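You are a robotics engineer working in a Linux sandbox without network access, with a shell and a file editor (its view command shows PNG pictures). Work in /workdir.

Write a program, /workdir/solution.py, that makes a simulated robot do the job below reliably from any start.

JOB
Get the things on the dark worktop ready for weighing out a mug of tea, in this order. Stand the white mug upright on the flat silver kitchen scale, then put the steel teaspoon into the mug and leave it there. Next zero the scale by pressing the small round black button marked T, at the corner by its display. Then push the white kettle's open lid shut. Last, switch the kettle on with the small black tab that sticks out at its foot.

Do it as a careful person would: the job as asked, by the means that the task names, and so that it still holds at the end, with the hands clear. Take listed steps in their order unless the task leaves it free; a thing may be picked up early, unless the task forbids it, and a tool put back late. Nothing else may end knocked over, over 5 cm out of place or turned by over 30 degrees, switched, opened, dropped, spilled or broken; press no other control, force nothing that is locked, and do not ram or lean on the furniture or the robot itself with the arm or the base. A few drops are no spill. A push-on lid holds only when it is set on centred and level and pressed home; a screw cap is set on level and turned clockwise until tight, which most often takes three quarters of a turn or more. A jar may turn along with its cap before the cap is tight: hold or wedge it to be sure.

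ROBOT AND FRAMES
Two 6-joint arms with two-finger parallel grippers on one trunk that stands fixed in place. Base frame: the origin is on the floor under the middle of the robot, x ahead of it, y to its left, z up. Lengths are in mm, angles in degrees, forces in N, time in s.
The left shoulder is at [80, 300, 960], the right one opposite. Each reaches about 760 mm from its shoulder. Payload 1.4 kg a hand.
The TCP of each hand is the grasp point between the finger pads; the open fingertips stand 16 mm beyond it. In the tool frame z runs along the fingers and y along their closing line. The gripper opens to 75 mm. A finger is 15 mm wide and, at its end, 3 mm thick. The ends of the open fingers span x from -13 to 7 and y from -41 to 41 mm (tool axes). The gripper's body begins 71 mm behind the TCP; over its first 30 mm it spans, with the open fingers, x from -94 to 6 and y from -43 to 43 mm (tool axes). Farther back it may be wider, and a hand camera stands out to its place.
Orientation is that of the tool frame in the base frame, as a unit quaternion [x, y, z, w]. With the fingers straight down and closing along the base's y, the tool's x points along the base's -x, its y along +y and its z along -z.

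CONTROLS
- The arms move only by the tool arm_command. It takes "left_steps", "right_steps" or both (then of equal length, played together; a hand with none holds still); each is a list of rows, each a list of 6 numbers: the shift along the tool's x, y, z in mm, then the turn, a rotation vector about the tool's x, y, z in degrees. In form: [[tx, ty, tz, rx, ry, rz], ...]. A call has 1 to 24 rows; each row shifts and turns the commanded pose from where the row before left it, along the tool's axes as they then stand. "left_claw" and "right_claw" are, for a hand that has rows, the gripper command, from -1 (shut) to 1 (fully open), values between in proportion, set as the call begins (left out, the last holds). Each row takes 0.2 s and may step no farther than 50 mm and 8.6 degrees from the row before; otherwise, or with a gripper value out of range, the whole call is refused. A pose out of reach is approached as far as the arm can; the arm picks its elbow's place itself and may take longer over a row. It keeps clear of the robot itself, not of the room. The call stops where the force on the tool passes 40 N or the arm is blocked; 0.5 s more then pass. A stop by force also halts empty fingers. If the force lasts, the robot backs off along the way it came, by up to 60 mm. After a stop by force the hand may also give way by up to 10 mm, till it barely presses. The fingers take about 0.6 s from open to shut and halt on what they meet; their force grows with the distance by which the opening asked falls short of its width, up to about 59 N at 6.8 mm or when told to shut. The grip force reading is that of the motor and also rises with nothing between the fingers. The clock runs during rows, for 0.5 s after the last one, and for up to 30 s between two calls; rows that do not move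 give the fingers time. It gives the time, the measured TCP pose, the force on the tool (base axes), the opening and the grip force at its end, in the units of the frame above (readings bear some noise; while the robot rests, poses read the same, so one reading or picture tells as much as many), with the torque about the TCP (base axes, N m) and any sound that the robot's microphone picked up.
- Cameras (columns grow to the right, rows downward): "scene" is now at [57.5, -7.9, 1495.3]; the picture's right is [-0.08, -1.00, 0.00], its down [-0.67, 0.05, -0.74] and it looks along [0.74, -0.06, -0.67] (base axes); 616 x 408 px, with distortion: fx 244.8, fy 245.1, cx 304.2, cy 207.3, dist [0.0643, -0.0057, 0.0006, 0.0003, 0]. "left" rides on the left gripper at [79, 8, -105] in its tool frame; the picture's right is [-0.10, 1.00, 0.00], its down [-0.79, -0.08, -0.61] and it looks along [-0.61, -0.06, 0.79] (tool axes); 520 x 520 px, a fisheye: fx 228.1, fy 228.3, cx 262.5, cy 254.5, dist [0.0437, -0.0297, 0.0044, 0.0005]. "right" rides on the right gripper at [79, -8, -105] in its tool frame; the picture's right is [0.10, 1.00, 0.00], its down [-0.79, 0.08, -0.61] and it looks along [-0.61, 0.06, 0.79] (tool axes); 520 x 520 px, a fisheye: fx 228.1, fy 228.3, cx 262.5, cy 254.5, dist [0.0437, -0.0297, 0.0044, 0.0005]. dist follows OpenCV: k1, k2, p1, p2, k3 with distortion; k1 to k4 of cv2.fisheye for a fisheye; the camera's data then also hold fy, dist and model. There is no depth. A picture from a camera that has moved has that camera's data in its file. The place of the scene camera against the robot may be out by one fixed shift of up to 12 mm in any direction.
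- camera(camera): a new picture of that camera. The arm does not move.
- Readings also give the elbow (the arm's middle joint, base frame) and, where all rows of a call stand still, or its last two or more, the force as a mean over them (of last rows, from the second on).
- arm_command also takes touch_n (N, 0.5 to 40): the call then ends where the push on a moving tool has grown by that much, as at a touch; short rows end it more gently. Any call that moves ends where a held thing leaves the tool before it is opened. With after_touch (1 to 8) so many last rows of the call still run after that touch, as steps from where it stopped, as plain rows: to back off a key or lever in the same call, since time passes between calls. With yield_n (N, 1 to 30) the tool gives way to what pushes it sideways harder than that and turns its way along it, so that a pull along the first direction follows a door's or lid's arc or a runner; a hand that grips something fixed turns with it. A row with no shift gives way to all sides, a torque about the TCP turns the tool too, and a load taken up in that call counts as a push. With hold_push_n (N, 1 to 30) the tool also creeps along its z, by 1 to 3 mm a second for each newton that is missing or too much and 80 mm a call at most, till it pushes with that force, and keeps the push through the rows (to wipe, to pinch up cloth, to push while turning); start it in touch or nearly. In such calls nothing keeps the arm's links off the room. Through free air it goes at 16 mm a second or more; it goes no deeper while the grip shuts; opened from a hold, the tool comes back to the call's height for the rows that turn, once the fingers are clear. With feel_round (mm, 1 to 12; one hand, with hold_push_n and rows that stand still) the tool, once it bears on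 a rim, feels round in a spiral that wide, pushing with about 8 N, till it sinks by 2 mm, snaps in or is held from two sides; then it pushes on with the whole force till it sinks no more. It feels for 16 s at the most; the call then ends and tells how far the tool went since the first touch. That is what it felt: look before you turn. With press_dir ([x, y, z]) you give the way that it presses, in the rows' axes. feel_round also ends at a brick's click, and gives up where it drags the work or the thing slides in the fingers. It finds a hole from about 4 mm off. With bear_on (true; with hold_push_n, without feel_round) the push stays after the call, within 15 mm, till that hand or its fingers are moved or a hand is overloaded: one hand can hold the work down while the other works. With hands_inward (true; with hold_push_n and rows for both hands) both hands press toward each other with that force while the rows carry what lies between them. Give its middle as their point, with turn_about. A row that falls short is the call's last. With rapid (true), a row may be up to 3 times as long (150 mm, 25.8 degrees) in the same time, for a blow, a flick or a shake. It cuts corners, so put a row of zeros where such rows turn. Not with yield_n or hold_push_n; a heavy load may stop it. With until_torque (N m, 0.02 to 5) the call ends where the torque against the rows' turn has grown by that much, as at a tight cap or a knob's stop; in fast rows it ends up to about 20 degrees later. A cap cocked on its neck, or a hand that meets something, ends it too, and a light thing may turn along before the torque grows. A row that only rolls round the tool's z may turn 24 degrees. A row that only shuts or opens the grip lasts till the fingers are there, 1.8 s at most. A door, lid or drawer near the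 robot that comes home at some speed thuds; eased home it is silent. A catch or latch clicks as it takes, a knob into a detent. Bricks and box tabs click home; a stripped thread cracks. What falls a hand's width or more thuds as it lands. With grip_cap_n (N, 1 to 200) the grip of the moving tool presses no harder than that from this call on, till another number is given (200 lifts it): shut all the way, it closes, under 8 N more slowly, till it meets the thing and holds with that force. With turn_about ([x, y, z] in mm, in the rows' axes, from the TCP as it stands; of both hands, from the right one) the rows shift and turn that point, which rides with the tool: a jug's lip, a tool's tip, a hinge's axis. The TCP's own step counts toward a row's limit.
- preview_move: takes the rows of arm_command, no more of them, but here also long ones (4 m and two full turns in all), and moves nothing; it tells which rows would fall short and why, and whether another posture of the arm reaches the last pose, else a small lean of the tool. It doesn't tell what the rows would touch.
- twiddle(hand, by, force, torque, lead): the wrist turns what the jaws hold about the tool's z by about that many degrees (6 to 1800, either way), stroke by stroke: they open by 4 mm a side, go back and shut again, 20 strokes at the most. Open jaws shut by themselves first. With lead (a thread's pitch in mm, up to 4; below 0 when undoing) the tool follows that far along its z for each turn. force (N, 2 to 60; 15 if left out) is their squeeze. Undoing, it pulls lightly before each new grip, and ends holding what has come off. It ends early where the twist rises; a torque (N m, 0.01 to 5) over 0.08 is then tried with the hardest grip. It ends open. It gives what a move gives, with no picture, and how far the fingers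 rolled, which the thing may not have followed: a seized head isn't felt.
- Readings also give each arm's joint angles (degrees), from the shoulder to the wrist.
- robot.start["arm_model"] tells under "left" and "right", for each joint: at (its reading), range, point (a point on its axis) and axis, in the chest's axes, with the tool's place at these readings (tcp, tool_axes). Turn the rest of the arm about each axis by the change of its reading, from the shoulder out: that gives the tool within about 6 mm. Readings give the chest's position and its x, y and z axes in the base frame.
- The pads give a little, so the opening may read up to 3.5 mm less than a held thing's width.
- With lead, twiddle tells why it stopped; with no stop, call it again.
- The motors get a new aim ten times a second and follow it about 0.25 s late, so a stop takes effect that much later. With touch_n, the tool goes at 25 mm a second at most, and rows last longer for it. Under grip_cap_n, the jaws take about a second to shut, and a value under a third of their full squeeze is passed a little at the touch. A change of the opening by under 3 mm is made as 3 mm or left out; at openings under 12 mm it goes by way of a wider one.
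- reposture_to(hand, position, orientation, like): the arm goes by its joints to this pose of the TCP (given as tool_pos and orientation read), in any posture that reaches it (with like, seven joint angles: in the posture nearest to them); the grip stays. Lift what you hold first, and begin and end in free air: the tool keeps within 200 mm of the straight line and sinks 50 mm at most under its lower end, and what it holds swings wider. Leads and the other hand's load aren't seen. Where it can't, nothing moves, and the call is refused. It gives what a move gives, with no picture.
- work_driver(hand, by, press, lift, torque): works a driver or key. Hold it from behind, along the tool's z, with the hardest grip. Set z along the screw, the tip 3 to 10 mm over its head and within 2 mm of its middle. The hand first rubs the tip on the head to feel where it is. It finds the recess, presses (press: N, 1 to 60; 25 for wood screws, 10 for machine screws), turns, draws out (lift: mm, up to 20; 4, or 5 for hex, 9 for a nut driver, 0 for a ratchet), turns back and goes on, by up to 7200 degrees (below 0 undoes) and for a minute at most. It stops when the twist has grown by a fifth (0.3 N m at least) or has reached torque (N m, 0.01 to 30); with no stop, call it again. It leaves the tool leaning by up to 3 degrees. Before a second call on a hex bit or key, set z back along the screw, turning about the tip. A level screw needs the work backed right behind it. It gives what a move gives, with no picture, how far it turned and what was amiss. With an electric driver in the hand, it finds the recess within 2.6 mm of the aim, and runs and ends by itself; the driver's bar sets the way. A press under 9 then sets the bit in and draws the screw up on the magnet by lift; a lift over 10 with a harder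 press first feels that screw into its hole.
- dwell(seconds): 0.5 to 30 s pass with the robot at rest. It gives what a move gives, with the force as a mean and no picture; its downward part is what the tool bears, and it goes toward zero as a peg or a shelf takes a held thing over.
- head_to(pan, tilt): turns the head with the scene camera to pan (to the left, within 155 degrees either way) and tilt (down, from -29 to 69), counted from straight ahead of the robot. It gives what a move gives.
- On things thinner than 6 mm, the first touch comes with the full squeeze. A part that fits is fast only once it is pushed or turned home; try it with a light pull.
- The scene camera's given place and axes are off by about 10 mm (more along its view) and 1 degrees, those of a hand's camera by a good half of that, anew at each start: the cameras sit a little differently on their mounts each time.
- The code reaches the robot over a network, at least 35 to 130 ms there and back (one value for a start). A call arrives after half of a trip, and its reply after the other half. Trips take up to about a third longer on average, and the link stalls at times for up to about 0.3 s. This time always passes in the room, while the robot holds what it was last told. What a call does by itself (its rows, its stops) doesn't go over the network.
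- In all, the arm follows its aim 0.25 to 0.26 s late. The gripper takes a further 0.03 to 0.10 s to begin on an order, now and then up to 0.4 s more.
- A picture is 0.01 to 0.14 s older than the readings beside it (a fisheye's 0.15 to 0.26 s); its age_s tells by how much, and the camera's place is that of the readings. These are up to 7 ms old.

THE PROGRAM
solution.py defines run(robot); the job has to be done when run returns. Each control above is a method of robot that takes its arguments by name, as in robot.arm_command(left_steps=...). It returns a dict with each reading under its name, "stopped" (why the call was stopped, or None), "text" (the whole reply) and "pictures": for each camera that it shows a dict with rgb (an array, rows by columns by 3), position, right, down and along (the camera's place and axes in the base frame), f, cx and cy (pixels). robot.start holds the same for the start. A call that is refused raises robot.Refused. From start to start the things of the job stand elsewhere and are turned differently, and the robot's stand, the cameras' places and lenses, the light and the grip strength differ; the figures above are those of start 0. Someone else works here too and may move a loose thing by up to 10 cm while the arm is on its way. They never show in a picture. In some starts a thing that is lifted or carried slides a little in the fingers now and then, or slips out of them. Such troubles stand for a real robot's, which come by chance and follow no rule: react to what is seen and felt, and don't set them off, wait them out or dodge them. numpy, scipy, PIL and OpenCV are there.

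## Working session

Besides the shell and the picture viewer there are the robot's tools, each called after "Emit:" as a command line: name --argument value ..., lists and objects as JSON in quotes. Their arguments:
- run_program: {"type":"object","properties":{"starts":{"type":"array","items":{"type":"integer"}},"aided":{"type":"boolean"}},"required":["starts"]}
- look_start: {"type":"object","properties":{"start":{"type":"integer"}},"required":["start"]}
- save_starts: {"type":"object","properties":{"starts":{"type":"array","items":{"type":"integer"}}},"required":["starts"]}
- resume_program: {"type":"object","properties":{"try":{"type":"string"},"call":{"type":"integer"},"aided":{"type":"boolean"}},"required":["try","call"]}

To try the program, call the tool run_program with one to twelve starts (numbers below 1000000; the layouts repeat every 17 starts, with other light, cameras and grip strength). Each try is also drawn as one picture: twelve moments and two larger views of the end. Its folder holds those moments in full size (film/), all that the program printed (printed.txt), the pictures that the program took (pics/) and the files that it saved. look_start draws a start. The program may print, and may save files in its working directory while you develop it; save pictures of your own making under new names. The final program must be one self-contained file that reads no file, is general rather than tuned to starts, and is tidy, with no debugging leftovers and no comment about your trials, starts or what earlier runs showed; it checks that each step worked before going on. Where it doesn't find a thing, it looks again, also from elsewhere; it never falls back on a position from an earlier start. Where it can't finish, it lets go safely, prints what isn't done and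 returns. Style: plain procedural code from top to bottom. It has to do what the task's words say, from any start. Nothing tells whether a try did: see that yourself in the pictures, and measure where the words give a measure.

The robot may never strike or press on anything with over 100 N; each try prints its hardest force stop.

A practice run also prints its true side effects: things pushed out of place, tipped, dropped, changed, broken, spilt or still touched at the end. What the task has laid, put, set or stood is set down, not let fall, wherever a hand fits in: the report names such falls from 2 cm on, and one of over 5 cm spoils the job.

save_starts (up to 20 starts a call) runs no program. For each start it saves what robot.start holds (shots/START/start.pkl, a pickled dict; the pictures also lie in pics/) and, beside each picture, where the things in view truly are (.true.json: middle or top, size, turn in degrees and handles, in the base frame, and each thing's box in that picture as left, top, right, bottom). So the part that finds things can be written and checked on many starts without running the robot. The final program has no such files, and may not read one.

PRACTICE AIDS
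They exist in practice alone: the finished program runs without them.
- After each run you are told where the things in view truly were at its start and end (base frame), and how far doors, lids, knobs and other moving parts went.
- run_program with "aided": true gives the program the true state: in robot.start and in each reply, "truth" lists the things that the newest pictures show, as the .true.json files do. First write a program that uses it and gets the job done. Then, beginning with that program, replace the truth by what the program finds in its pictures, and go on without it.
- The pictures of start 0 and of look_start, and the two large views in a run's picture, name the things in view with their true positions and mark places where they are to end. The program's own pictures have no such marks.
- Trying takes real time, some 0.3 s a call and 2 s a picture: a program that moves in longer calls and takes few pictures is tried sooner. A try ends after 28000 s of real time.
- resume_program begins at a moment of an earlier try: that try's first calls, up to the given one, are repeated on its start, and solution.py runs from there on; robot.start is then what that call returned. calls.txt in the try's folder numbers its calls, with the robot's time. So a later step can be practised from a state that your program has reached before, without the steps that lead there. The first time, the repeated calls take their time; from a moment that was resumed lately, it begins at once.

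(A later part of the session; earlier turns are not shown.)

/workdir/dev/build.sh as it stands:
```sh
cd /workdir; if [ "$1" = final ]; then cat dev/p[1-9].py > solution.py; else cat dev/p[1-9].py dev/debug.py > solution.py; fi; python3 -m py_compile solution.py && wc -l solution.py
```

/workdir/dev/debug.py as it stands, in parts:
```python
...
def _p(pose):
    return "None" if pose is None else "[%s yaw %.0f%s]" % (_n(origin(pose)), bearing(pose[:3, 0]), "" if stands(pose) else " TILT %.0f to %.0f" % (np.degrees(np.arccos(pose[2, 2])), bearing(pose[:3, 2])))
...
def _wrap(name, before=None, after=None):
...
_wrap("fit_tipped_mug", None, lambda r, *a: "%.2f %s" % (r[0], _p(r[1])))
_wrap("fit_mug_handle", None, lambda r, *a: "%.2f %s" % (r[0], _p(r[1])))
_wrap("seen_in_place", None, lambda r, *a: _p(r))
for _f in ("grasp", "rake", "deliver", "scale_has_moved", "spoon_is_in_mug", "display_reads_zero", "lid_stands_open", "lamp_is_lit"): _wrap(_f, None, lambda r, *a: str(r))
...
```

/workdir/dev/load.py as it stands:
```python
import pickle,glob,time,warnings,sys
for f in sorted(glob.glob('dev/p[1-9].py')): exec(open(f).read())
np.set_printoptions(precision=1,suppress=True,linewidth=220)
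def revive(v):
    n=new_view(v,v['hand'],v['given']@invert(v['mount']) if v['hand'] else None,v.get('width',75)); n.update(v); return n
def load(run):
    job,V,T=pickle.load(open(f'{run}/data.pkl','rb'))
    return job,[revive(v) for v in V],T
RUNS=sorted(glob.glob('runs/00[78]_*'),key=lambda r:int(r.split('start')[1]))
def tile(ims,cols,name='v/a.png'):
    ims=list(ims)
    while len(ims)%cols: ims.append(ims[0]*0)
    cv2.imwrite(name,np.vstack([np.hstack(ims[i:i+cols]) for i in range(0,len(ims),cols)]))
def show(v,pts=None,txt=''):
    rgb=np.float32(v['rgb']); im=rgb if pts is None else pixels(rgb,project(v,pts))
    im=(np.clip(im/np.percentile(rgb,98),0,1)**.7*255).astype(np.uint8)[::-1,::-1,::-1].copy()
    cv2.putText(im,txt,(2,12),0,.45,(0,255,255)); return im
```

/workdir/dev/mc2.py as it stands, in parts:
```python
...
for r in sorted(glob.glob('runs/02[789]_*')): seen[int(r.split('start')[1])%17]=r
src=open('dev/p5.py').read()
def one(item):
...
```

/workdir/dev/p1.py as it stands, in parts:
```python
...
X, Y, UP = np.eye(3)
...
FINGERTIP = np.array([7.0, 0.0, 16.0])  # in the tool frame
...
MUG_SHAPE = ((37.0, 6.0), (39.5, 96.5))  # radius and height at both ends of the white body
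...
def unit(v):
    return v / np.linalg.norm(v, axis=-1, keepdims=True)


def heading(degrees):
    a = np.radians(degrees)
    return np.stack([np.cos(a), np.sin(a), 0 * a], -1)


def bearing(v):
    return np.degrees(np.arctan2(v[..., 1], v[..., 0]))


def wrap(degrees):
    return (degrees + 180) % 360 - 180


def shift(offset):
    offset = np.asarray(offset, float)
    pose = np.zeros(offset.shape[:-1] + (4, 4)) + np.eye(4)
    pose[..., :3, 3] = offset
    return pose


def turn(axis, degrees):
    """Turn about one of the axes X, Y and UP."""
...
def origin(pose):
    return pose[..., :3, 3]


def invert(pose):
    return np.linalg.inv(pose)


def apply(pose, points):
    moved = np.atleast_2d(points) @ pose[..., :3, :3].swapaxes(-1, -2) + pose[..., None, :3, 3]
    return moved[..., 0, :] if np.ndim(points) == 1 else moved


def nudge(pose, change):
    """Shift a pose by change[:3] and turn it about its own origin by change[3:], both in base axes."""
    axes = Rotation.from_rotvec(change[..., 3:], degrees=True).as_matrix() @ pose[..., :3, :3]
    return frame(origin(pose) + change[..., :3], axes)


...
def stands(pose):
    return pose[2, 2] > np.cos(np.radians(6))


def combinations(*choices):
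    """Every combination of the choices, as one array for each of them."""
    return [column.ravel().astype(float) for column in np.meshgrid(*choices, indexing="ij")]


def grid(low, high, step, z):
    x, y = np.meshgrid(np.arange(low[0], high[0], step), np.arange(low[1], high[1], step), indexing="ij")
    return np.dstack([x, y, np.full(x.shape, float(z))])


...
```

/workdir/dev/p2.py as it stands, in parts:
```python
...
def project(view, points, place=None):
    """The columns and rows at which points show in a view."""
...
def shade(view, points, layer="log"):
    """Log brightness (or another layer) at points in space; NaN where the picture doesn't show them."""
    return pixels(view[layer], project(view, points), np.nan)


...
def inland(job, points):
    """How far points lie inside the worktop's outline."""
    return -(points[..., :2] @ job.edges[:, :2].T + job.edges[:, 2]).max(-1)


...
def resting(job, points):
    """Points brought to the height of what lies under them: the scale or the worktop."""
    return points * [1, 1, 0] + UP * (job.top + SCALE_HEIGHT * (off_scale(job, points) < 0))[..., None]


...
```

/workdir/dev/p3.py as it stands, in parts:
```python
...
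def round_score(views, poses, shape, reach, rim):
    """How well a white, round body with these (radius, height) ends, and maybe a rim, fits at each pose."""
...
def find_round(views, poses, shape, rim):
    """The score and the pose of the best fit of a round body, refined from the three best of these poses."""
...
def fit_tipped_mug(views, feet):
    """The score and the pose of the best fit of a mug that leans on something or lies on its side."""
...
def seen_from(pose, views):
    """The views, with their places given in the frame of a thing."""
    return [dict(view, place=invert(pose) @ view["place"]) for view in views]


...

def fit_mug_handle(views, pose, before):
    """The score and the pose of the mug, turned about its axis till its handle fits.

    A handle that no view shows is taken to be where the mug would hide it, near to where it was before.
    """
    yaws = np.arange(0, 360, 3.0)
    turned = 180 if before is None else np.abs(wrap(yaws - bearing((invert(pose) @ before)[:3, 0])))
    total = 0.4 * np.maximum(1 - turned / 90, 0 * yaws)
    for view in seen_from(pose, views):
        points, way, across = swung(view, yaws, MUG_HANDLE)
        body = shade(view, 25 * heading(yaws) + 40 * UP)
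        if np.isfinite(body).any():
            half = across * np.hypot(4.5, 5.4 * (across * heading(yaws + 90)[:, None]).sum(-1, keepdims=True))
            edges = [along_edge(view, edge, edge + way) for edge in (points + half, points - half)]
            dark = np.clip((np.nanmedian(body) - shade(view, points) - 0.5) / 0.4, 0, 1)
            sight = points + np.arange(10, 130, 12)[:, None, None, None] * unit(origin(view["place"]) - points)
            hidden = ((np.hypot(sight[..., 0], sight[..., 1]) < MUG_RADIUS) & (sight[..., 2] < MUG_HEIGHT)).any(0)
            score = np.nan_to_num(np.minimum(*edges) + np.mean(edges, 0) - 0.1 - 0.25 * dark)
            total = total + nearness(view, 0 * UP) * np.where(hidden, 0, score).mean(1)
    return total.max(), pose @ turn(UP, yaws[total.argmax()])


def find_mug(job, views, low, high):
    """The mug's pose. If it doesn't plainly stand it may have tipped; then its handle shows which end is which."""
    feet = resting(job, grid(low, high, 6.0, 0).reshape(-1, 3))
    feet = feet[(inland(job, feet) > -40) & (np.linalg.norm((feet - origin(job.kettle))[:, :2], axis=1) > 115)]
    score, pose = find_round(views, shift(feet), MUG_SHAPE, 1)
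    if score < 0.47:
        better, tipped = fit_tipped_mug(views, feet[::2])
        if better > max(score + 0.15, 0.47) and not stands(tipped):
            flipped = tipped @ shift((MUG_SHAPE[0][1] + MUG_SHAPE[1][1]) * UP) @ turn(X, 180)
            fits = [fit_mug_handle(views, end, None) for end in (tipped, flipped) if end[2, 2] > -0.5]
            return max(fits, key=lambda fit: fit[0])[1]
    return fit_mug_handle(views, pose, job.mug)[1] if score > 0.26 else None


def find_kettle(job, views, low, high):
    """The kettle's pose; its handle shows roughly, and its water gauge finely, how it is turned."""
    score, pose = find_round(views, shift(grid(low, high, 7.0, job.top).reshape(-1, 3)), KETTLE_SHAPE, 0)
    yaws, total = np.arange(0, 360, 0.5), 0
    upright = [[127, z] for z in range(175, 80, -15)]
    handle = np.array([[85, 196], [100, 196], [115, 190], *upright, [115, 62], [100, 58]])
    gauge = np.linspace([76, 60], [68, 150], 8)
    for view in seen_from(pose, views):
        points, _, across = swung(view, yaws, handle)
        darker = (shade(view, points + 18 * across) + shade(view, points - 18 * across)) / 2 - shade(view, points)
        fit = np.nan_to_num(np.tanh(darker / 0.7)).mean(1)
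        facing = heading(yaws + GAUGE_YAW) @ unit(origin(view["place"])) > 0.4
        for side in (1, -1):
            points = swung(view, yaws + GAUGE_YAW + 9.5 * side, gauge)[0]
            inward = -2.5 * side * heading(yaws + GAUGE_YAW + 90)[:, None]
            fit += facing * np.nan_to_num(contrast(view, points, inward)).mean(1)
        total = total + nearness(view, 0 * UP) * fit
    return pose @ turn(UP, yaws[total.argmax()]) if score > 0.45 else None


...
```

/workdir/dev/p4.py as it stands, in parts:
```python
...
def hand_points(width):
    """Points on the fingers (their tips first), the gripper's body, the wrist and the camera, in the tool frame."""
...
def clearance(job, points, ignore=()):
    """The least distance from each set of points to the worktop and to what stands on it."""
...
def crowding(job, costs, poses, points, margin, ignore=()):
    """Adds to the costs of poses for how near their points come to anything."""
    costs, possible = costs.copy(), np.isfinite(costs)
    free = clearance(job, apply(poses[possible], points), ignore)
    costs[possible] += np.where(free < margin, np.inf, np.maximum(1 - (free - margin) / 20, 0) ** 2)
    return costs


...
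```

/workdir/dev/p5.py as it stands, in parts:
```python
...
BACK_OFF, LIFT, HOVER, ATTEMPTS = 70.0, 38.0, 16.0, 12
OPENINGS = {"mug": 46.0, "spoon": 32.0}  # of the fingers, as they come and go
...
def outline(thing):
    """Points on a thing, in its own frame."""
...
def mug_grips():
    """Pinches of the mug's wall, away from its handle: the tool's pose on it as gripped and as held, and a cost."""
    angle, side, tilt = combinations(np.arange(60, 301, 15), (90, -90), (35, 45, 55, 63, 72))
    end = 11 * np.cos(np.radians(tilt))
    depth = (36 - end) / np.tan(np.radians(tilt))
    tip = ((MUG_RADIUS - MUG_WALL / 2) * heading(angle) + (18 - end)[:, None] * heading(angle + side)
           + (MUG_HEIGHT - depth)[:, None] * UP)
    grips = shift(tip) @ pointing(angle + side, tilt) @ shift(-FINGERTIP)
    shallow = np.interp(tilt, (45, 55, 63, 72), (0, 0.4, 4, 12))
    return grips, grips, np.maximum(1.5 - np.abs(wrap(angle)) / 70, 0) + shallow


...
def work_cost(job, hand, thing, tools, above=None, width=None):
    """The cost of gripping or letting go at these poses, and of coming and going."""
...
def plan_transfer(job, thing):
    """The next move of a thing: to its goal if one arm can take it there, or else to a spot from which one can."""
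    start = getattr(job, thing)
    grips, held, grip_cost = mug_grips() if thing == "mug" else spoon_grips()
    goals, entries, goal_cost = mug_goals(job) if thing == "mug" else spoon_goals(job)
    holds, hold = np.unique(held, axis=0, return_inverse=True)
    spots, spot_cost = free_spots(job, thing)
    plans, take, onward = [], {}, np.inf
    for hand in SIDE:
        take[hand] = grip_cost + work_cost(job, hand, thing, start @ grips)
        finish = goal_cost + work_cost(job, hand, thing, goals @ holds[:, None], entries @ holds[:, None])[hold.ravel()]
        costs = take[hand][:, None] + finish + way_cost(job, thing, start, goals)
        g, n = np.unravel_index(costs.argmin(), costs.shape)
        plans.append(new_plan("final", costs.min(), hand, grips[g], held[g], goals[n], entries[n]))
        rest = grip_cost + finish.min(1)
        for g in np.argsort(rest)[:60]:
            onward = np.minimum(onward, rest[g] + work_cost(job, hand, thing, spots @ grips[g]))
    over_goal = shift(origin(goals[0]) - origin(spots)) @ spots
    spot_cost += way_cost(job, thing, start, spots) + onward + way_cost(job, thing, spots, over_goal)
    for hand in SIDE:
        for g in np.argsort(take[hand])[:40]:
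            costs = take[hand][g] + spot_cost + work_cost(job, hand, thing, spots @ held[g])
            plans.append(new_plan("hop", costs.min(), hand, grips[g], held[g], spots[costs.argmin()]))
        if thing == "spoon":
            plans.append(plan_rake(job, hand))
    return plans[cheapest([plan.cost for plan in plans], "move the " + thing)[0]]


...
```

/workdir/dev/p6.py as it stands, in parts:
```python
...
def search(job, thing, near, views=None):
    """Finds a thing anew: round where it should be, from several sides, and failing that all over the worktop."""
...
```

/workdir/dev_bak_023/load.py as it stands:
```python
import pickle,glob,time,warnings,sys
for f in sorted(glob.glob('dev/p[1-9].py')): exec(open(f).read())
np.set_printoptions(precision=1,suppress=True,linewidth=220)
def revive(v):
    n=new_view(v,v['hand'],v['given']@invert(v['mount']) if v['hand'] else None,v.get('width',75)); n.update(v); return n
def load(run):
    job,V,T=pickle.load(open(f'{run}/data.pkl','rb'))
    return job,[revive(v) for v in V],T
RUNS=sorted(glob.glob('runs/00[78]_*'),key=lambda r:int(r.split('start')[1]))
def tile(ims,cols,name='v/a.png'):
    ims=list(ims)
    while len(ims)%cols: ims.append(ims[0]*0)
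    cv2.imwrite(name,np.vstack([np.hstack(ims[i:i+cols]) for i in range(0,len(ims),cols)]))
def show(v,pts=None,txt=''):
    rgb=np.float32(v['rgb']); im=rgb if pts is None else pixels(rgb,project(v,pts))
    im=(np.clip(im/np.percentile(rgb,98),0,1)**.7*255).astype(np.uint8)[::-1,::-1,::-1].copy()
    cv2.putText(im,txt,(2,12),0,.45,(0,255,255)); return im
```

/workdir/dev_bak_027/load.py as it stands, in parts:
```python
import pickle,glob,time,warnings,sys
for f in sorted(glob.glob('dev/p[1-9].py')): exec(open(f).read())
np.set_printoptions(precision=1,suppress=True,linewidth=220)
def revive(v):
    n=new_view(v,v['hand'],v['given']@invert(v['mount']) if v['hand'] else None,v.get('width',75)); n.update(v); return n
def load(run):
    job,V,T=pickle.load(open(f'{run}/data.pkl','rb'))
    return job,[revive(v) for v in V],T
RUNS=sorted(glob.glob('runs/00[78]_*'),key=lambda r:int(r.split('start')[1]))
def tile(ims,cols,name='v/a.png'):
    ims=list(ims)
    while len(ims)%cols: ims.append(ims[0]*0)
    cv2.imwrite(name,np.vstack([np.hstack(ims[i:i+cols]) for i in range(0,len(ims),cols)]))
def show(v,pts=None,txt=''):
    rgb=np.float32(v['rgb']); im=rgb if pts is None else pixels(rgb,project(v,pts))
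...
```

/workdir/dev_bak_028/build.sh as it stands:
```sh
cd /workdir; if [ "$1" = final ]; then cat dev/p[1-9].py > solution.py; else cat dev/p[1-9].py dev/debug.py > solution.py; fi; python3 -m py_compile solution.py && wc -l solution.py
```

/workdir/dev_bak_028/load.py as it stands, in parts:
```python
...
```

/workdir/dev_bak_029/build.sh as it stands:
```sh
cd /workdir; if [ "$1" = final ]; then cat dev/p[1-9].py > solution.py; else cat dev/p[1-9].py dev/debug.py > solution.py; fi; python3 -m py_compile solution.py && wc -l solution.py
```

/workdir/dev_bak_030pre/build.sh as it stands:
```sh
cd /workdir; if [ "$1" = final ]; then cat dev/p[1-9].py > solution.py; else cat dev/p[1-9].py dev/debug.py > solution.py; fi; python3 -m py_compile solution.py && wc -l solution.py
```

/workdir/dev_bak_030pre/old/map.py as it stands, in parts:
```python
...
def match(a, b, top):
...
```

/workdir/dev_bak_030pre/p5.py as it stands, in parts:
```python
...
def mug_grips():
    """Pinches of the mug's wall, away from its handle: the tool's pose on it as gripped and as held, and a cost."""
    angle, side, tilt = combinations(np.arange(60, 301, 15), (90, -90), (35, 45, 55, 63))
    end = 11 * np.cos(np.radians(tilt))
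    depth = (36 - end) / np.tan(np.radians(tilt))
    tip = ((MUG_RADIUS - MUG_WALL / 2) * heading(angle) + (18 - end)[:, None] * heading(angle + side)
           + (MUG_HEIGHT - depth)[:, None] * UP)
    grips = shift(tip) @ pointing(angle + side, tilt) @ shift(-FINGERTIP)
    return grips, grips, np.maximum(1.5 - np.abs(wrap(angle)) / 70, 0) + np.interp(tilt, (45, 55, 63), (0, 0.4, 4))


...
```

```bash
cd /workdir && python3 - <<'EOF'
import glob,re
n=0; rows=[]
for r in sorted(glob.glob('runs/0[012]*_start*')):
    try: L=open(r+'/log.txt').read().splitlines()
    except: continue
    n+=1; thing=None; ph=None; last=None
    for l in L:
        t=l.strip()
        if t.startswith('plan_transfer'): thing=t.split()[1][:3]
        if t.startswith(('grasp','deliver','carry')): ph=t.split()[0]
        m=re.search(r'tip\[(.*?)\]',t)
        if m and ' W0 ' in t: last=[float(x) for x in m.group(1).split()]
        if 'left the tool' in t and thing=='mug' and m and last:
            p=[float(x) for x in m.group(1).split()]
            rows.append((r[5:],ph,round(((p[0]-last[0])**2+(p[1]-last[1])**2)**.5),round(p[2]-last[2])))
print(n,'runs with logs'); print(rows)
EOF
cat > dev/t2.py <<'EOF'
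exec(open('dev/load.py').read())
import re
D=[]
for r in sorted(glob.glob('runs/03[01]_*'))+['runs/029_start3013']:
    job,V,T=pickle.load(open(f'{r}/data.pkl','rb'))
    L=open(r+'/log.txt').read().splitlines()
    for i,l in enumerate(L):
        if re.match(r'\s*search mug near',l):
            j=next((k for k in range(i,len(L)) if L[k].startswith(l[:len(l)-len(l.lstrip())]+'= [')),None)
            if j is None: continue
            ns=[int(x.split()[2]) for x in L[i:j] if 'LOOK' in x]
            m=re.search(r'TILT (\d+)',L[j])
            if len(ns)==3 and (m and int(m.group(1))>60 or ns[0]==9 and '3013' in r):
                views=[revive(V[n]) for n in ns]; c=np.array([float(x) for x in L[j].split('[')[1].split()[:2]])
                sc,p=fit_tipped_mug(views,grid(c-110,c+110,9.,job.top).reshape(-1,3))
                D.append((r[5:],ns,[V[n] for n in ns],p)); print(len(D)-1,r[5:],ns,'%.2f'%sc,origin(p),bearing(p[:3,2]).round(),flush=True)
pickle.dump(D,open('/tmp/ldata.pkl','wb'))
EOF
python3 dev/t2.py
```

```text
82 runs with logs
[('012_start56', 'grasp', 7, 58), ('025_start72', 'grasp', 4, 40), ('025_start72', 'grasp', 10, 46), ('027_start72', 'deliver', 94, 75), ('029_start122', 'deliver', 80, 56), ('029_start3013', 'deliver', 127, 82), ('029_start6043', 'deliver', 102, 52)]
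0 030_start111 [8, 9, 10] 0.81 [ 669.3 -174.7  949.8] 111.0
1 030_start112 [8, 9, 10] 1.12 [666.4 -83.4 953.5] -149.0
2 030_start113 [17, 18, 19] 0.68 [529.5 -86.3 946.2] -93.0
3 030_start117 [12, 13, 14] 0.61 [ 572.6 -226.9  952.3] 92.0
4 030_start117 [16, 17, 18] 1.01 [ 550.9 -152.4  948.9] -71.0
5 030_start122 [12, 13, 14] 0.84 [ 623.8 -219.2  951.8] 107.0
6 030_start122 [16, 17, 18] 0.71 [ 566.7 -128.1  946.8] -92.0
7 030_start123 [13, 14, 15] 0.84 [573.3 -54.4 953. ] 82.0
8 030_start123 [17, 18, 19] 0.97 [573.3 -53.6 949.8] 82.0
9 031_start110 [8, 9, 10] 0.87 [ 668.6 -176.9  953.3] 116.0
10 031_start110 [11, 12, 13] 1.04 [ 666.1 -172.6  954. ] 120.0
11 031_start110 [15, 16, 17] 0.81 [ 662.9 -182.8  953.2] 130.0
12 031_start110 [18, 19, 20] 0.94 [ 664.9 -185.8  953.4] 126.0
13 031_start114 [20, 21, 22] 0.84 [704.3 -44.5 951.1] 118.0
14 031_start114 [23, 24, 25] 0.96 [701.6 -46.6 951.2] 113.0
15 031_start115 [8, 9, 10] 0.68 [ 585.9 -192.7  951.3] 106.0
16 031_start115 [11, 12, 13] 0.89 [555.2 -94.4 946.4] -73.0
17 031_start115 [15, 16, 17] 0.77 [ 615.4 -185.8  952.4] 123.0
18 031_start115 [18, 19, 20] 0.90 [ 620.6 -187.1  949.3] 125.0
19 031_start118 [8, 9, 10] 0.77 [ 588.7 -227.8  957.7] 93.0
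20 031_start118 [11, 12, 13] 0.93 [ 579.3 -125.5  953. ] -83.0
21 031_start118 [15, 16, 17] 0.93 [ 591.3 -120.9  951.9] -89.0
22 031_start118 [18, 19, 20] 1.00 [ 590.4 -121.   952.8] -88.0
23 031_start118 [22, 23, 24] 0.94 [ 547.5 -150.1  952.8] -66.0
24 031_start118 [25, 26, 27] 0.95 [ 547.1 -150.   952. ] -66.0
25 031_start118 [29, 30, 31] 0.91 [ 538.4 -184.8  952.8] -60.0
26 031_start118 [32, 33, 34] 0.95 [ 538.4 -183.5  950.3] -61.0
27 031_start118 [36, 37, 38] 0.94 [ 590.  -274.5  955.2] 120.0
28 031_start118 [39, 40, 41] 0.95 [ 538.7 -183.3  949.5] -61.0
29 031_start118 [43, 44, 45] 0.89 [ 593.3 -282.8  956.1] 141.0
30 031_start118 [46, 47, 48] 0.95 [ 592.9 -280.6  956.2] 143.0
31 031_start120 [17, 18, 19] 0.70 [ 671.4 -109.8  955.7] 139.0
32 031_start120 [20, 21, 22] 0.82 [ 675.  -114.1  955.6] 133.0
33 031_start120 [24, 25, 26] 0.79 [ 681.5 -138.4  958.6] 122.0
34 031_start120 [27, 28, 29] 0.82 [ 681.2 -138.9  958.6] 121.0
35 031_start120 [31, 32, 33] 0.80 [ 690.7 -140.3  956.4] 146.0
36 031_start120 [34, 35, 36] 0.79 [ 691.7 -139.5  957.1] 146.0
37 031_start122 [17, 18, 19] 0.90 [565.7 -59.8 951.5] 84.0
38 031_start122 [20, 21, 22] 0.97 [574.9  42.8 945.6] -95.0
39 029_start3013 [9, 10, 11] 0.93 [689.6   5.  969. ] -158.0
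```

```bash
cd /workdir && cat > dev/t2.py <<'EOF'
exec(open('dev/load.py').read())
D=pickle.load(open('/tmp/ldata.pkl','rb'))
ims=[]
for i in (1,3,10,12,14,16,22,24,28,32,34,38):
    r,ns,vs,p=D[i]
    for v in vs:
        c=np.int32(project(v,apply(p,50*UP))); rgb=show(v)[::-1,::-1]
        im=cv2.getRectSubPix(np.ascontiguousarray(rgb),(250,200),(float(c[0]),float(c[1])))[::-1,::-1].copy()
        cv2.putText(im,'%d'%i,(5,20),0,.6,(0,255,255)); ims.append(im)
tile(ims,6)
EOF
python3 dev/t2.py
```

```text
(no output)
```

View /workdir/v/a.png

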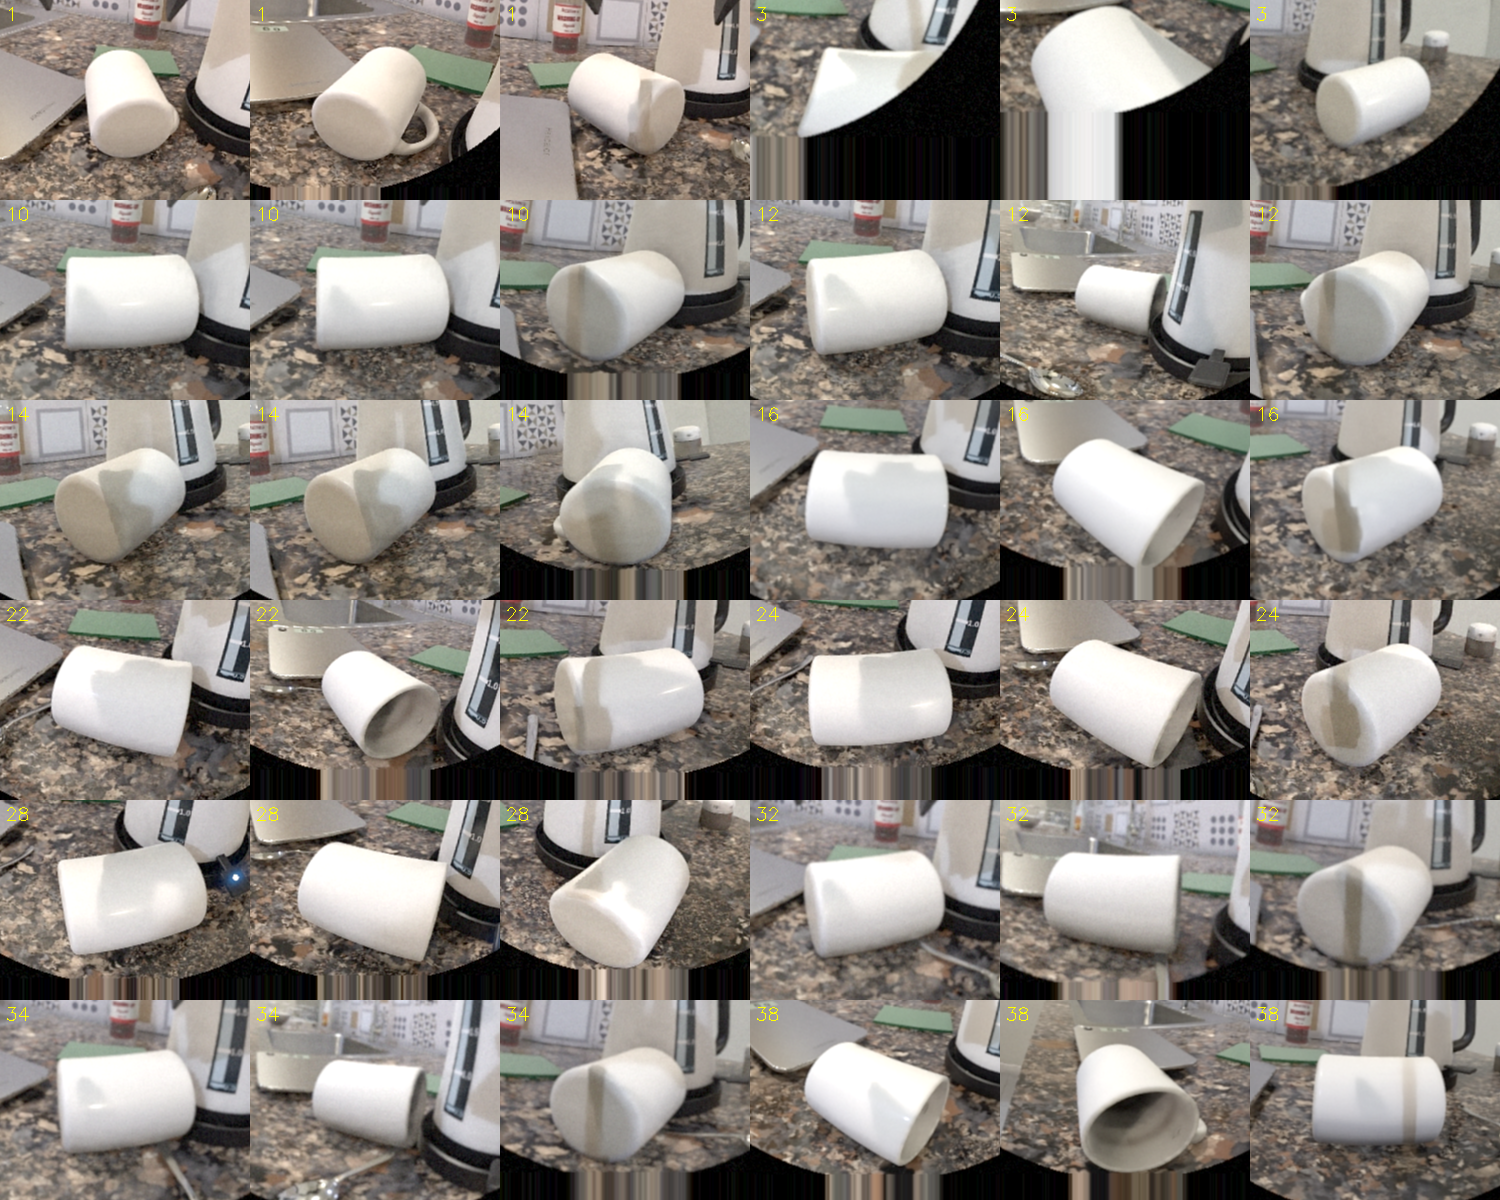

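```bash
cd /workdir && cat > dev/t2.py <<'EOF'
exec(open('dev/load.py').read())
D=pickle.load(open('/tmp/ldata.pkl','rb'))
F=shift((MUG_SHAPE[0][1]+MUG_SHAPE[1][1])*UP)@turn(X,180)
ring=heading(np.arange(0,360,15.))
def hollow(views,pose):
    out=[]
    for v in seen_from(pose@shift(MUG_SHAPE[1][1]*UP),views):
        f=unit(origin(v['place']))[2]
        lip=np.array([shade(v,r*ring) for r in (34,36,38)]).max(0); inside=shade(v,27*ring)
        d=lip-inside
        if f>0.15 and np.isfinite(d).sum()>8: out.append((f,np.nanmedian(d),np.nanmean(np.abs(inside-shade(v,20*ring)))))
    return out
for i,(r,ns,vs,p) in enumerate(D):
    views=[revive(v) for v in vs]; b=bearing(p[:3,2])
    true=p if -100<b<-40 else p@F
    sc=[]
    for e in (true,true@F):
        pose=e; middle=shift(50*UP); changes = np.column_stack(combinations(*[(-1, 0, 1)] * 5, 0))
        for step in (2,2,1,1,.5):
            poses = pose @ middle @ nudge(np.eye(4), step * changes) @ invert(middle)
            score = round_score(views, poses, MUG_SHAPE, 2.0 + step, 1); pose = poses[score.argmax()]
        sc.append(score.max())
    fmt=lambda o:' '.join('%.1f:%.2f/%.2f'%x for x in o)
    print(i,'fit %+.2f'%(sc[0]-sc[1]),'OPEN',fmt(hollow(views,true)),'  BASE',fmt(hollow(views,true@F)))
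EOF
python3 dev/t2.py
```

```text
0 fit -0.06 OPEN    BASE 0.6:-0.02/0.13
1 fit -0.38 OPEN    BASE 0.6:0.08/0.02 0.6:0.06/0.02 0.4:0.01/0.03
2 fit +0.03 OPEN    BASE 0.4:0.10/0.05
3 fit -0.02 OPEN    BASE 0.5:0.01/0.03
4 fit +0.14 OPEN 0.3:0.01/0.08   BASE 0.4:0.07/0.09
5 fit -0.14 OPEN    BASE 0.6:0.11/0.07
6 fit +0.05 OPEN    BASE 0.4:0.09/0.04
7 fit -0.13 OPEN    BASE 0.3:0.06/0.04 0.8:0.13/0.02
8 fit -0.13 OPEN    BASE 0.3:-0.03/0.06 0.8:0.22/0.13
9 fit -0.04 OPEN    BASE 0.2:0.00/0.05 0.6:0.18/0.05
10 fit -0.24 OPEN    BASE 0.7:0.09/0.08
11 fit -0.14 OPEN    BASE 0.8:0.13/0.15
12 fit -0.16 OPEN 0.3:0.94/0.25   BASE 0.7:0.21/0.07
13 fit -0.24 OPEN    BASE 0.7:0.12/0.12 0.3:0.00/0.10 1.0:0.04/0.07
14 fit -0.30 OPEN    BASE 0.5:-0.05/0.03 0.5:-0.06/0.02 0.8:0.14/0.05
15 fit -0.07 OPEN    BASE 0.6:0.07/0.02
16 fit +0.07 OPEN 0.3:0.29/0.13   BASE 0.4:0.31/0.04
17 fit -0.13 OPEN    BASE 0.3:0.03/0.02 0.8:0.10/0.02
18 fit -0.05 OPEN 0.2:0.03/0.08   BASE 0.6:0.15/0.13
19 fit -0.01 OPEN    BASE 0.4:0.03/0.02
20 fit +0.12 OPEN 0.3:0.23/0.08   BASE 0.3:0.13/0.07
21 fit +0.06 OPEN 0.4:0.44/0.10   BASE 0.4:0.06/0.08
22 fit +0.21 OPEN 0.6:0.25/0.16   BASE 0.3:0.08/0.06
23 fit +0.13 OPEN 0.3:0.07/0.12   BASE 0.4:0.13/0.08
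24 fit +0.07 OPEN 0.2:0.18/0.09   BASE 0.6:0.15/0.19
25 fit +0.02 OPEN 0.2:0.28/0.15   BASE 0.6:0.21/0.05
26 fit +0.10 OPEN    BASE 0.4:0.25/0.02
27 fit -0.08 OPEN    BASE 0.5:0.12/0.08
28 fit +0.07 OPEN    BASE 0.5:0.19/0.02
29 fit -0.08 OPEN    BASE 0.6:0.06/0.04
30 fit -0.09 OPEN    BASE 0.2:0.03/0.08 0.6:0.08/0.05
31 fit -0.04 OPEN    BASE 0.4:-0.02/0.10 0.9:0.10/0.12
32 fit -0.08 OPEN    BASE 0.7:0.24/0.05
33 fit -0.07 OPEN 0.4:0.13/0.31   BASE 0.5:0.11/0.05
34 fit -0.09 OPEN 0.3:0.08/0.23   BASE 0.6:0.03/0.05
35 fit -0.01 OPEN    BASE 0.2:0.01/0.06 0.7:0.21/0.01
36 fit -0.16 OPEN    BASE 0.3:0.01/0.07 0.8:0.12/0.09
37 fit -0.19 OPEN    BASE 0.4:0.18/0.04 0.8:0.12/0.03
38 fit +0.19 OPEN 0.3:0.09/0.17 0.8:0.67/0.16   BASE 
39 fit -0.28 OPEN    BASE 0.5:0.01/0.03 0.4:-0.05/0.06 0.7:0.13/0.02
```

```bash
cd /workdir && python3 - <<'EOF'
s=open('dev/p3.py').read()
a=s.index('def fit_mug_handle('); b=s.index('def find_kettle(')
t=s[a:b]
t=t.replace('''def fit_mug_handle(views, pose, before):
    """The score and the pose of the mug, turned about its axis till its handle fits.
''','''def fit_mug_handle(views, pose, before):
    """The mug's pose, turned about its axis till its handle fits.
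''')
t=t.replace("return total.max(), pose @ turn(UP, yaws[total.argmax()])","return pose @ turn(UP, yaws[total.argmax()])")
t=t[:t.index('def find_mug(')]+'''def find_mug(job, views, low, high):
    """The mug's pose. One that doesn't plainly stand may have tipped, with its foot toward where that was before."""
    feet = resting(job, grid(low, high, 6.0, 0).reshape(-1, 3))
    feet = feet[(inland(job, feet) > -40) & (np.linalg.norm((feet - origin(job.kettle))[:, :2], axis=1) > 115)]
    score, pose = find_round(views, shift(feet), MUG_SHAPE, 1)
    if score < 0.47 and job.mug is not None:
        better, tipped = fit_tipped_mug(views, feet[::2])
        if better > max(score + 0.15, 0.47) and not stands(tipped):
            flipped = tipped @ shift((MUG_SHAPE[0][1] + MUG_SHAPE[1][1]) * UP) @ turn(X, 180)
            ends = [end for end in (tipped, flipped) if end[2, 2] > -0.5]
            score, pose = better, min(ends, key=lambda end: np.linalg.norm((origin(end) - origin(job.mug))[:2]))
    return fit_mug_handle(views, pose, job.mug) if score > 0.26 else None


'''
s=s[:a]+t+s[b:]
open('dev/p3.py','w').write(s)
s=open('dev/p5.py').read()
s=s.replace("(90, -90), (35, 45, 55, 63, 72))","(90, -90), (35, 45, 55, 63))")
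s=s.replace('''    shallow = np.interp(tilt, (45, 55, 63, 72), (0, 0.4, 4, 12))
    return grips, grips, np.maximum(1.5 - np.abs(wrap(angle)) / 70, 0) + shallow
''','''    return grips, grips, np.maximum(1.5 - np.abs(wrap(angle)) / 70, 0) + np.interp(tilt, (45, 55, 63), (0, 0.4, 4))
''')
s=s.replace('''        take[hand] = grip_cost + work_cost(job, hand, thing, start @ grips)
''','''        take[hand] = grip_cost + work_cost(job, hand, thing, start @ grips)
        for rise in () if stands(start) else (LIFT / 2, LIFT):
            poses = start @ shift(rise * UP) @ grips
            take[hand] = crowding(job, take[hand], poses, hand_points(OPENINGS[thing]), 12, (thing,))
''')
open('dev/p5.py','w').write(s)
s=open('dev/debug.py').read()
s=s.replace('''_wrap("fit_mug_handle", None, lambda r, *a: "%.2f %s" % (r[0], _p(r[1])))\n''','')
open('dev/debug.py','w').write(s)
EOF
cat > dev/t2.py <<'EOF'
exec(open('dev/load.py').read())
D=pickle.load(open('/tmp/ldata.pkl','rb'))
F=shift((MUG_SHAPE[0][1]+MUG_SHAPE[1][1])*UP)@turn(X,180)
for i in (0,1,2,3,5,7,9,13,15,17,19,31,37,39):
    r,ns,vs,p=D[i]; b=bearing(p[:3,2]); true=p if -100<b<-40 else p@F
    job=pickle.load(open('runs/%s/data.pkl'%r,'rb'))[0]; job.spoon_in=job.lid_shut=False
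    for k,x in vs[0]['state'].items(): setattr(job,k,x)
    d=[np.linalg.norm((origin(e)-origin(job.mug))[:2]) for e in (true,true@F)]
    job.mug=fit_mug_handle([revive(v) for v in vs],true,job.mug)
    try:
        q=plan_transfer(job,'mug'); tool=job.mug@q.grip; txt='%s %s %.1f tip %s'%(q.hand,q.kind,q.cost,apply(tool,FINGERTIP)-job.top*UP)
    except Stuck: txt='stuck'
    print(i,r,np.round(d),'axis %.0f'%bearing(true[:3,2]),'handle',job.mug[:3,0].round(1),'kettle gap %.0f'%clearance(job,apply(job.mug,outline('mug')),('mug','top','spoon','scale')),txt)
EOF
python3 dev/t2.py
```

```text
0 030_start111 [ 62. 143.] axis -69 handle [-0.8 -0.3 -0.5] kettle gap -6 stuck
1 030_start112 [ 22. 107.] axis 31 handle [ 0.5 -0.7 -0.5] kettle gap 9 stuck
2 030_start113 [ 35. 135.] axis -93 handle [ 1.  -0.1 -0.1] kettle gap 63 right final 4.9 tip [ 550.7 -165.6   71.1]
3 030_start117 [ 53. 155.] axis -88 handle [ 1.   0.  -0.2] kettle gap 11 right final 3.0 tip [ 588.8 -196.3   75.6]
5 030_start122 [ 36. 136.] axis -73 handle [-0.9 -0.3 -0.4] kettle gap 26 right hop 3.6 tip [ 637.6 -182.2   72.4]
7 030_start123 [ 33. 129.] axis -98 handle [ 1.  -0.2 -0.3] kettle gap 54 right hop 3.9 tip [597.6 -19.5  74. ]
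9 031_start110 [ 62. 157.] axis -64 handle [0.9 0.4 0. ] kettle gap -8 stuck
13 031_start114 [ 42. 145.] axis -62 handle [ 0.8  0.4 -0.5] kettle gap 1 stuck
15 031_start115 [ 49. 148.] axis -74 handle [ 1.   0.3 -0.1] kettle gap 22 stuck
17 031_start115 [ 58. 160.] axis -57 handle [ 0.8  0.5 -0.1] kettle gap 16 stuck
19 031_start118 [ 47. 147.] axis -87 handle [ 1.   0.1 -0. ] kettle gap 7 stuck
31 031_start120 [ 36. 135.] axis -41 handle [ 0.7  0.8 -0. ] kettle gap 32 stuck
37 031_start122 [ 44. 145.] axis -96 handle [ 1.  -0.1 -0.2] kettle gap 51 right hop 4.0 tip [595.9 -32.2  69.6]
39 029_start3013 [ 73. 128.] axis 22 handle [ 0.4 -0.8 -0.4] kettle gap 5 stuck
```

```bash
cd /workdir && sh dev/build.sh; cat dev/mugdrop.py >> solution.py; echo '_MODE="lie"' >> solution.py; python3 -m py_compile solution.py
```

```text
1567 solution.py
```

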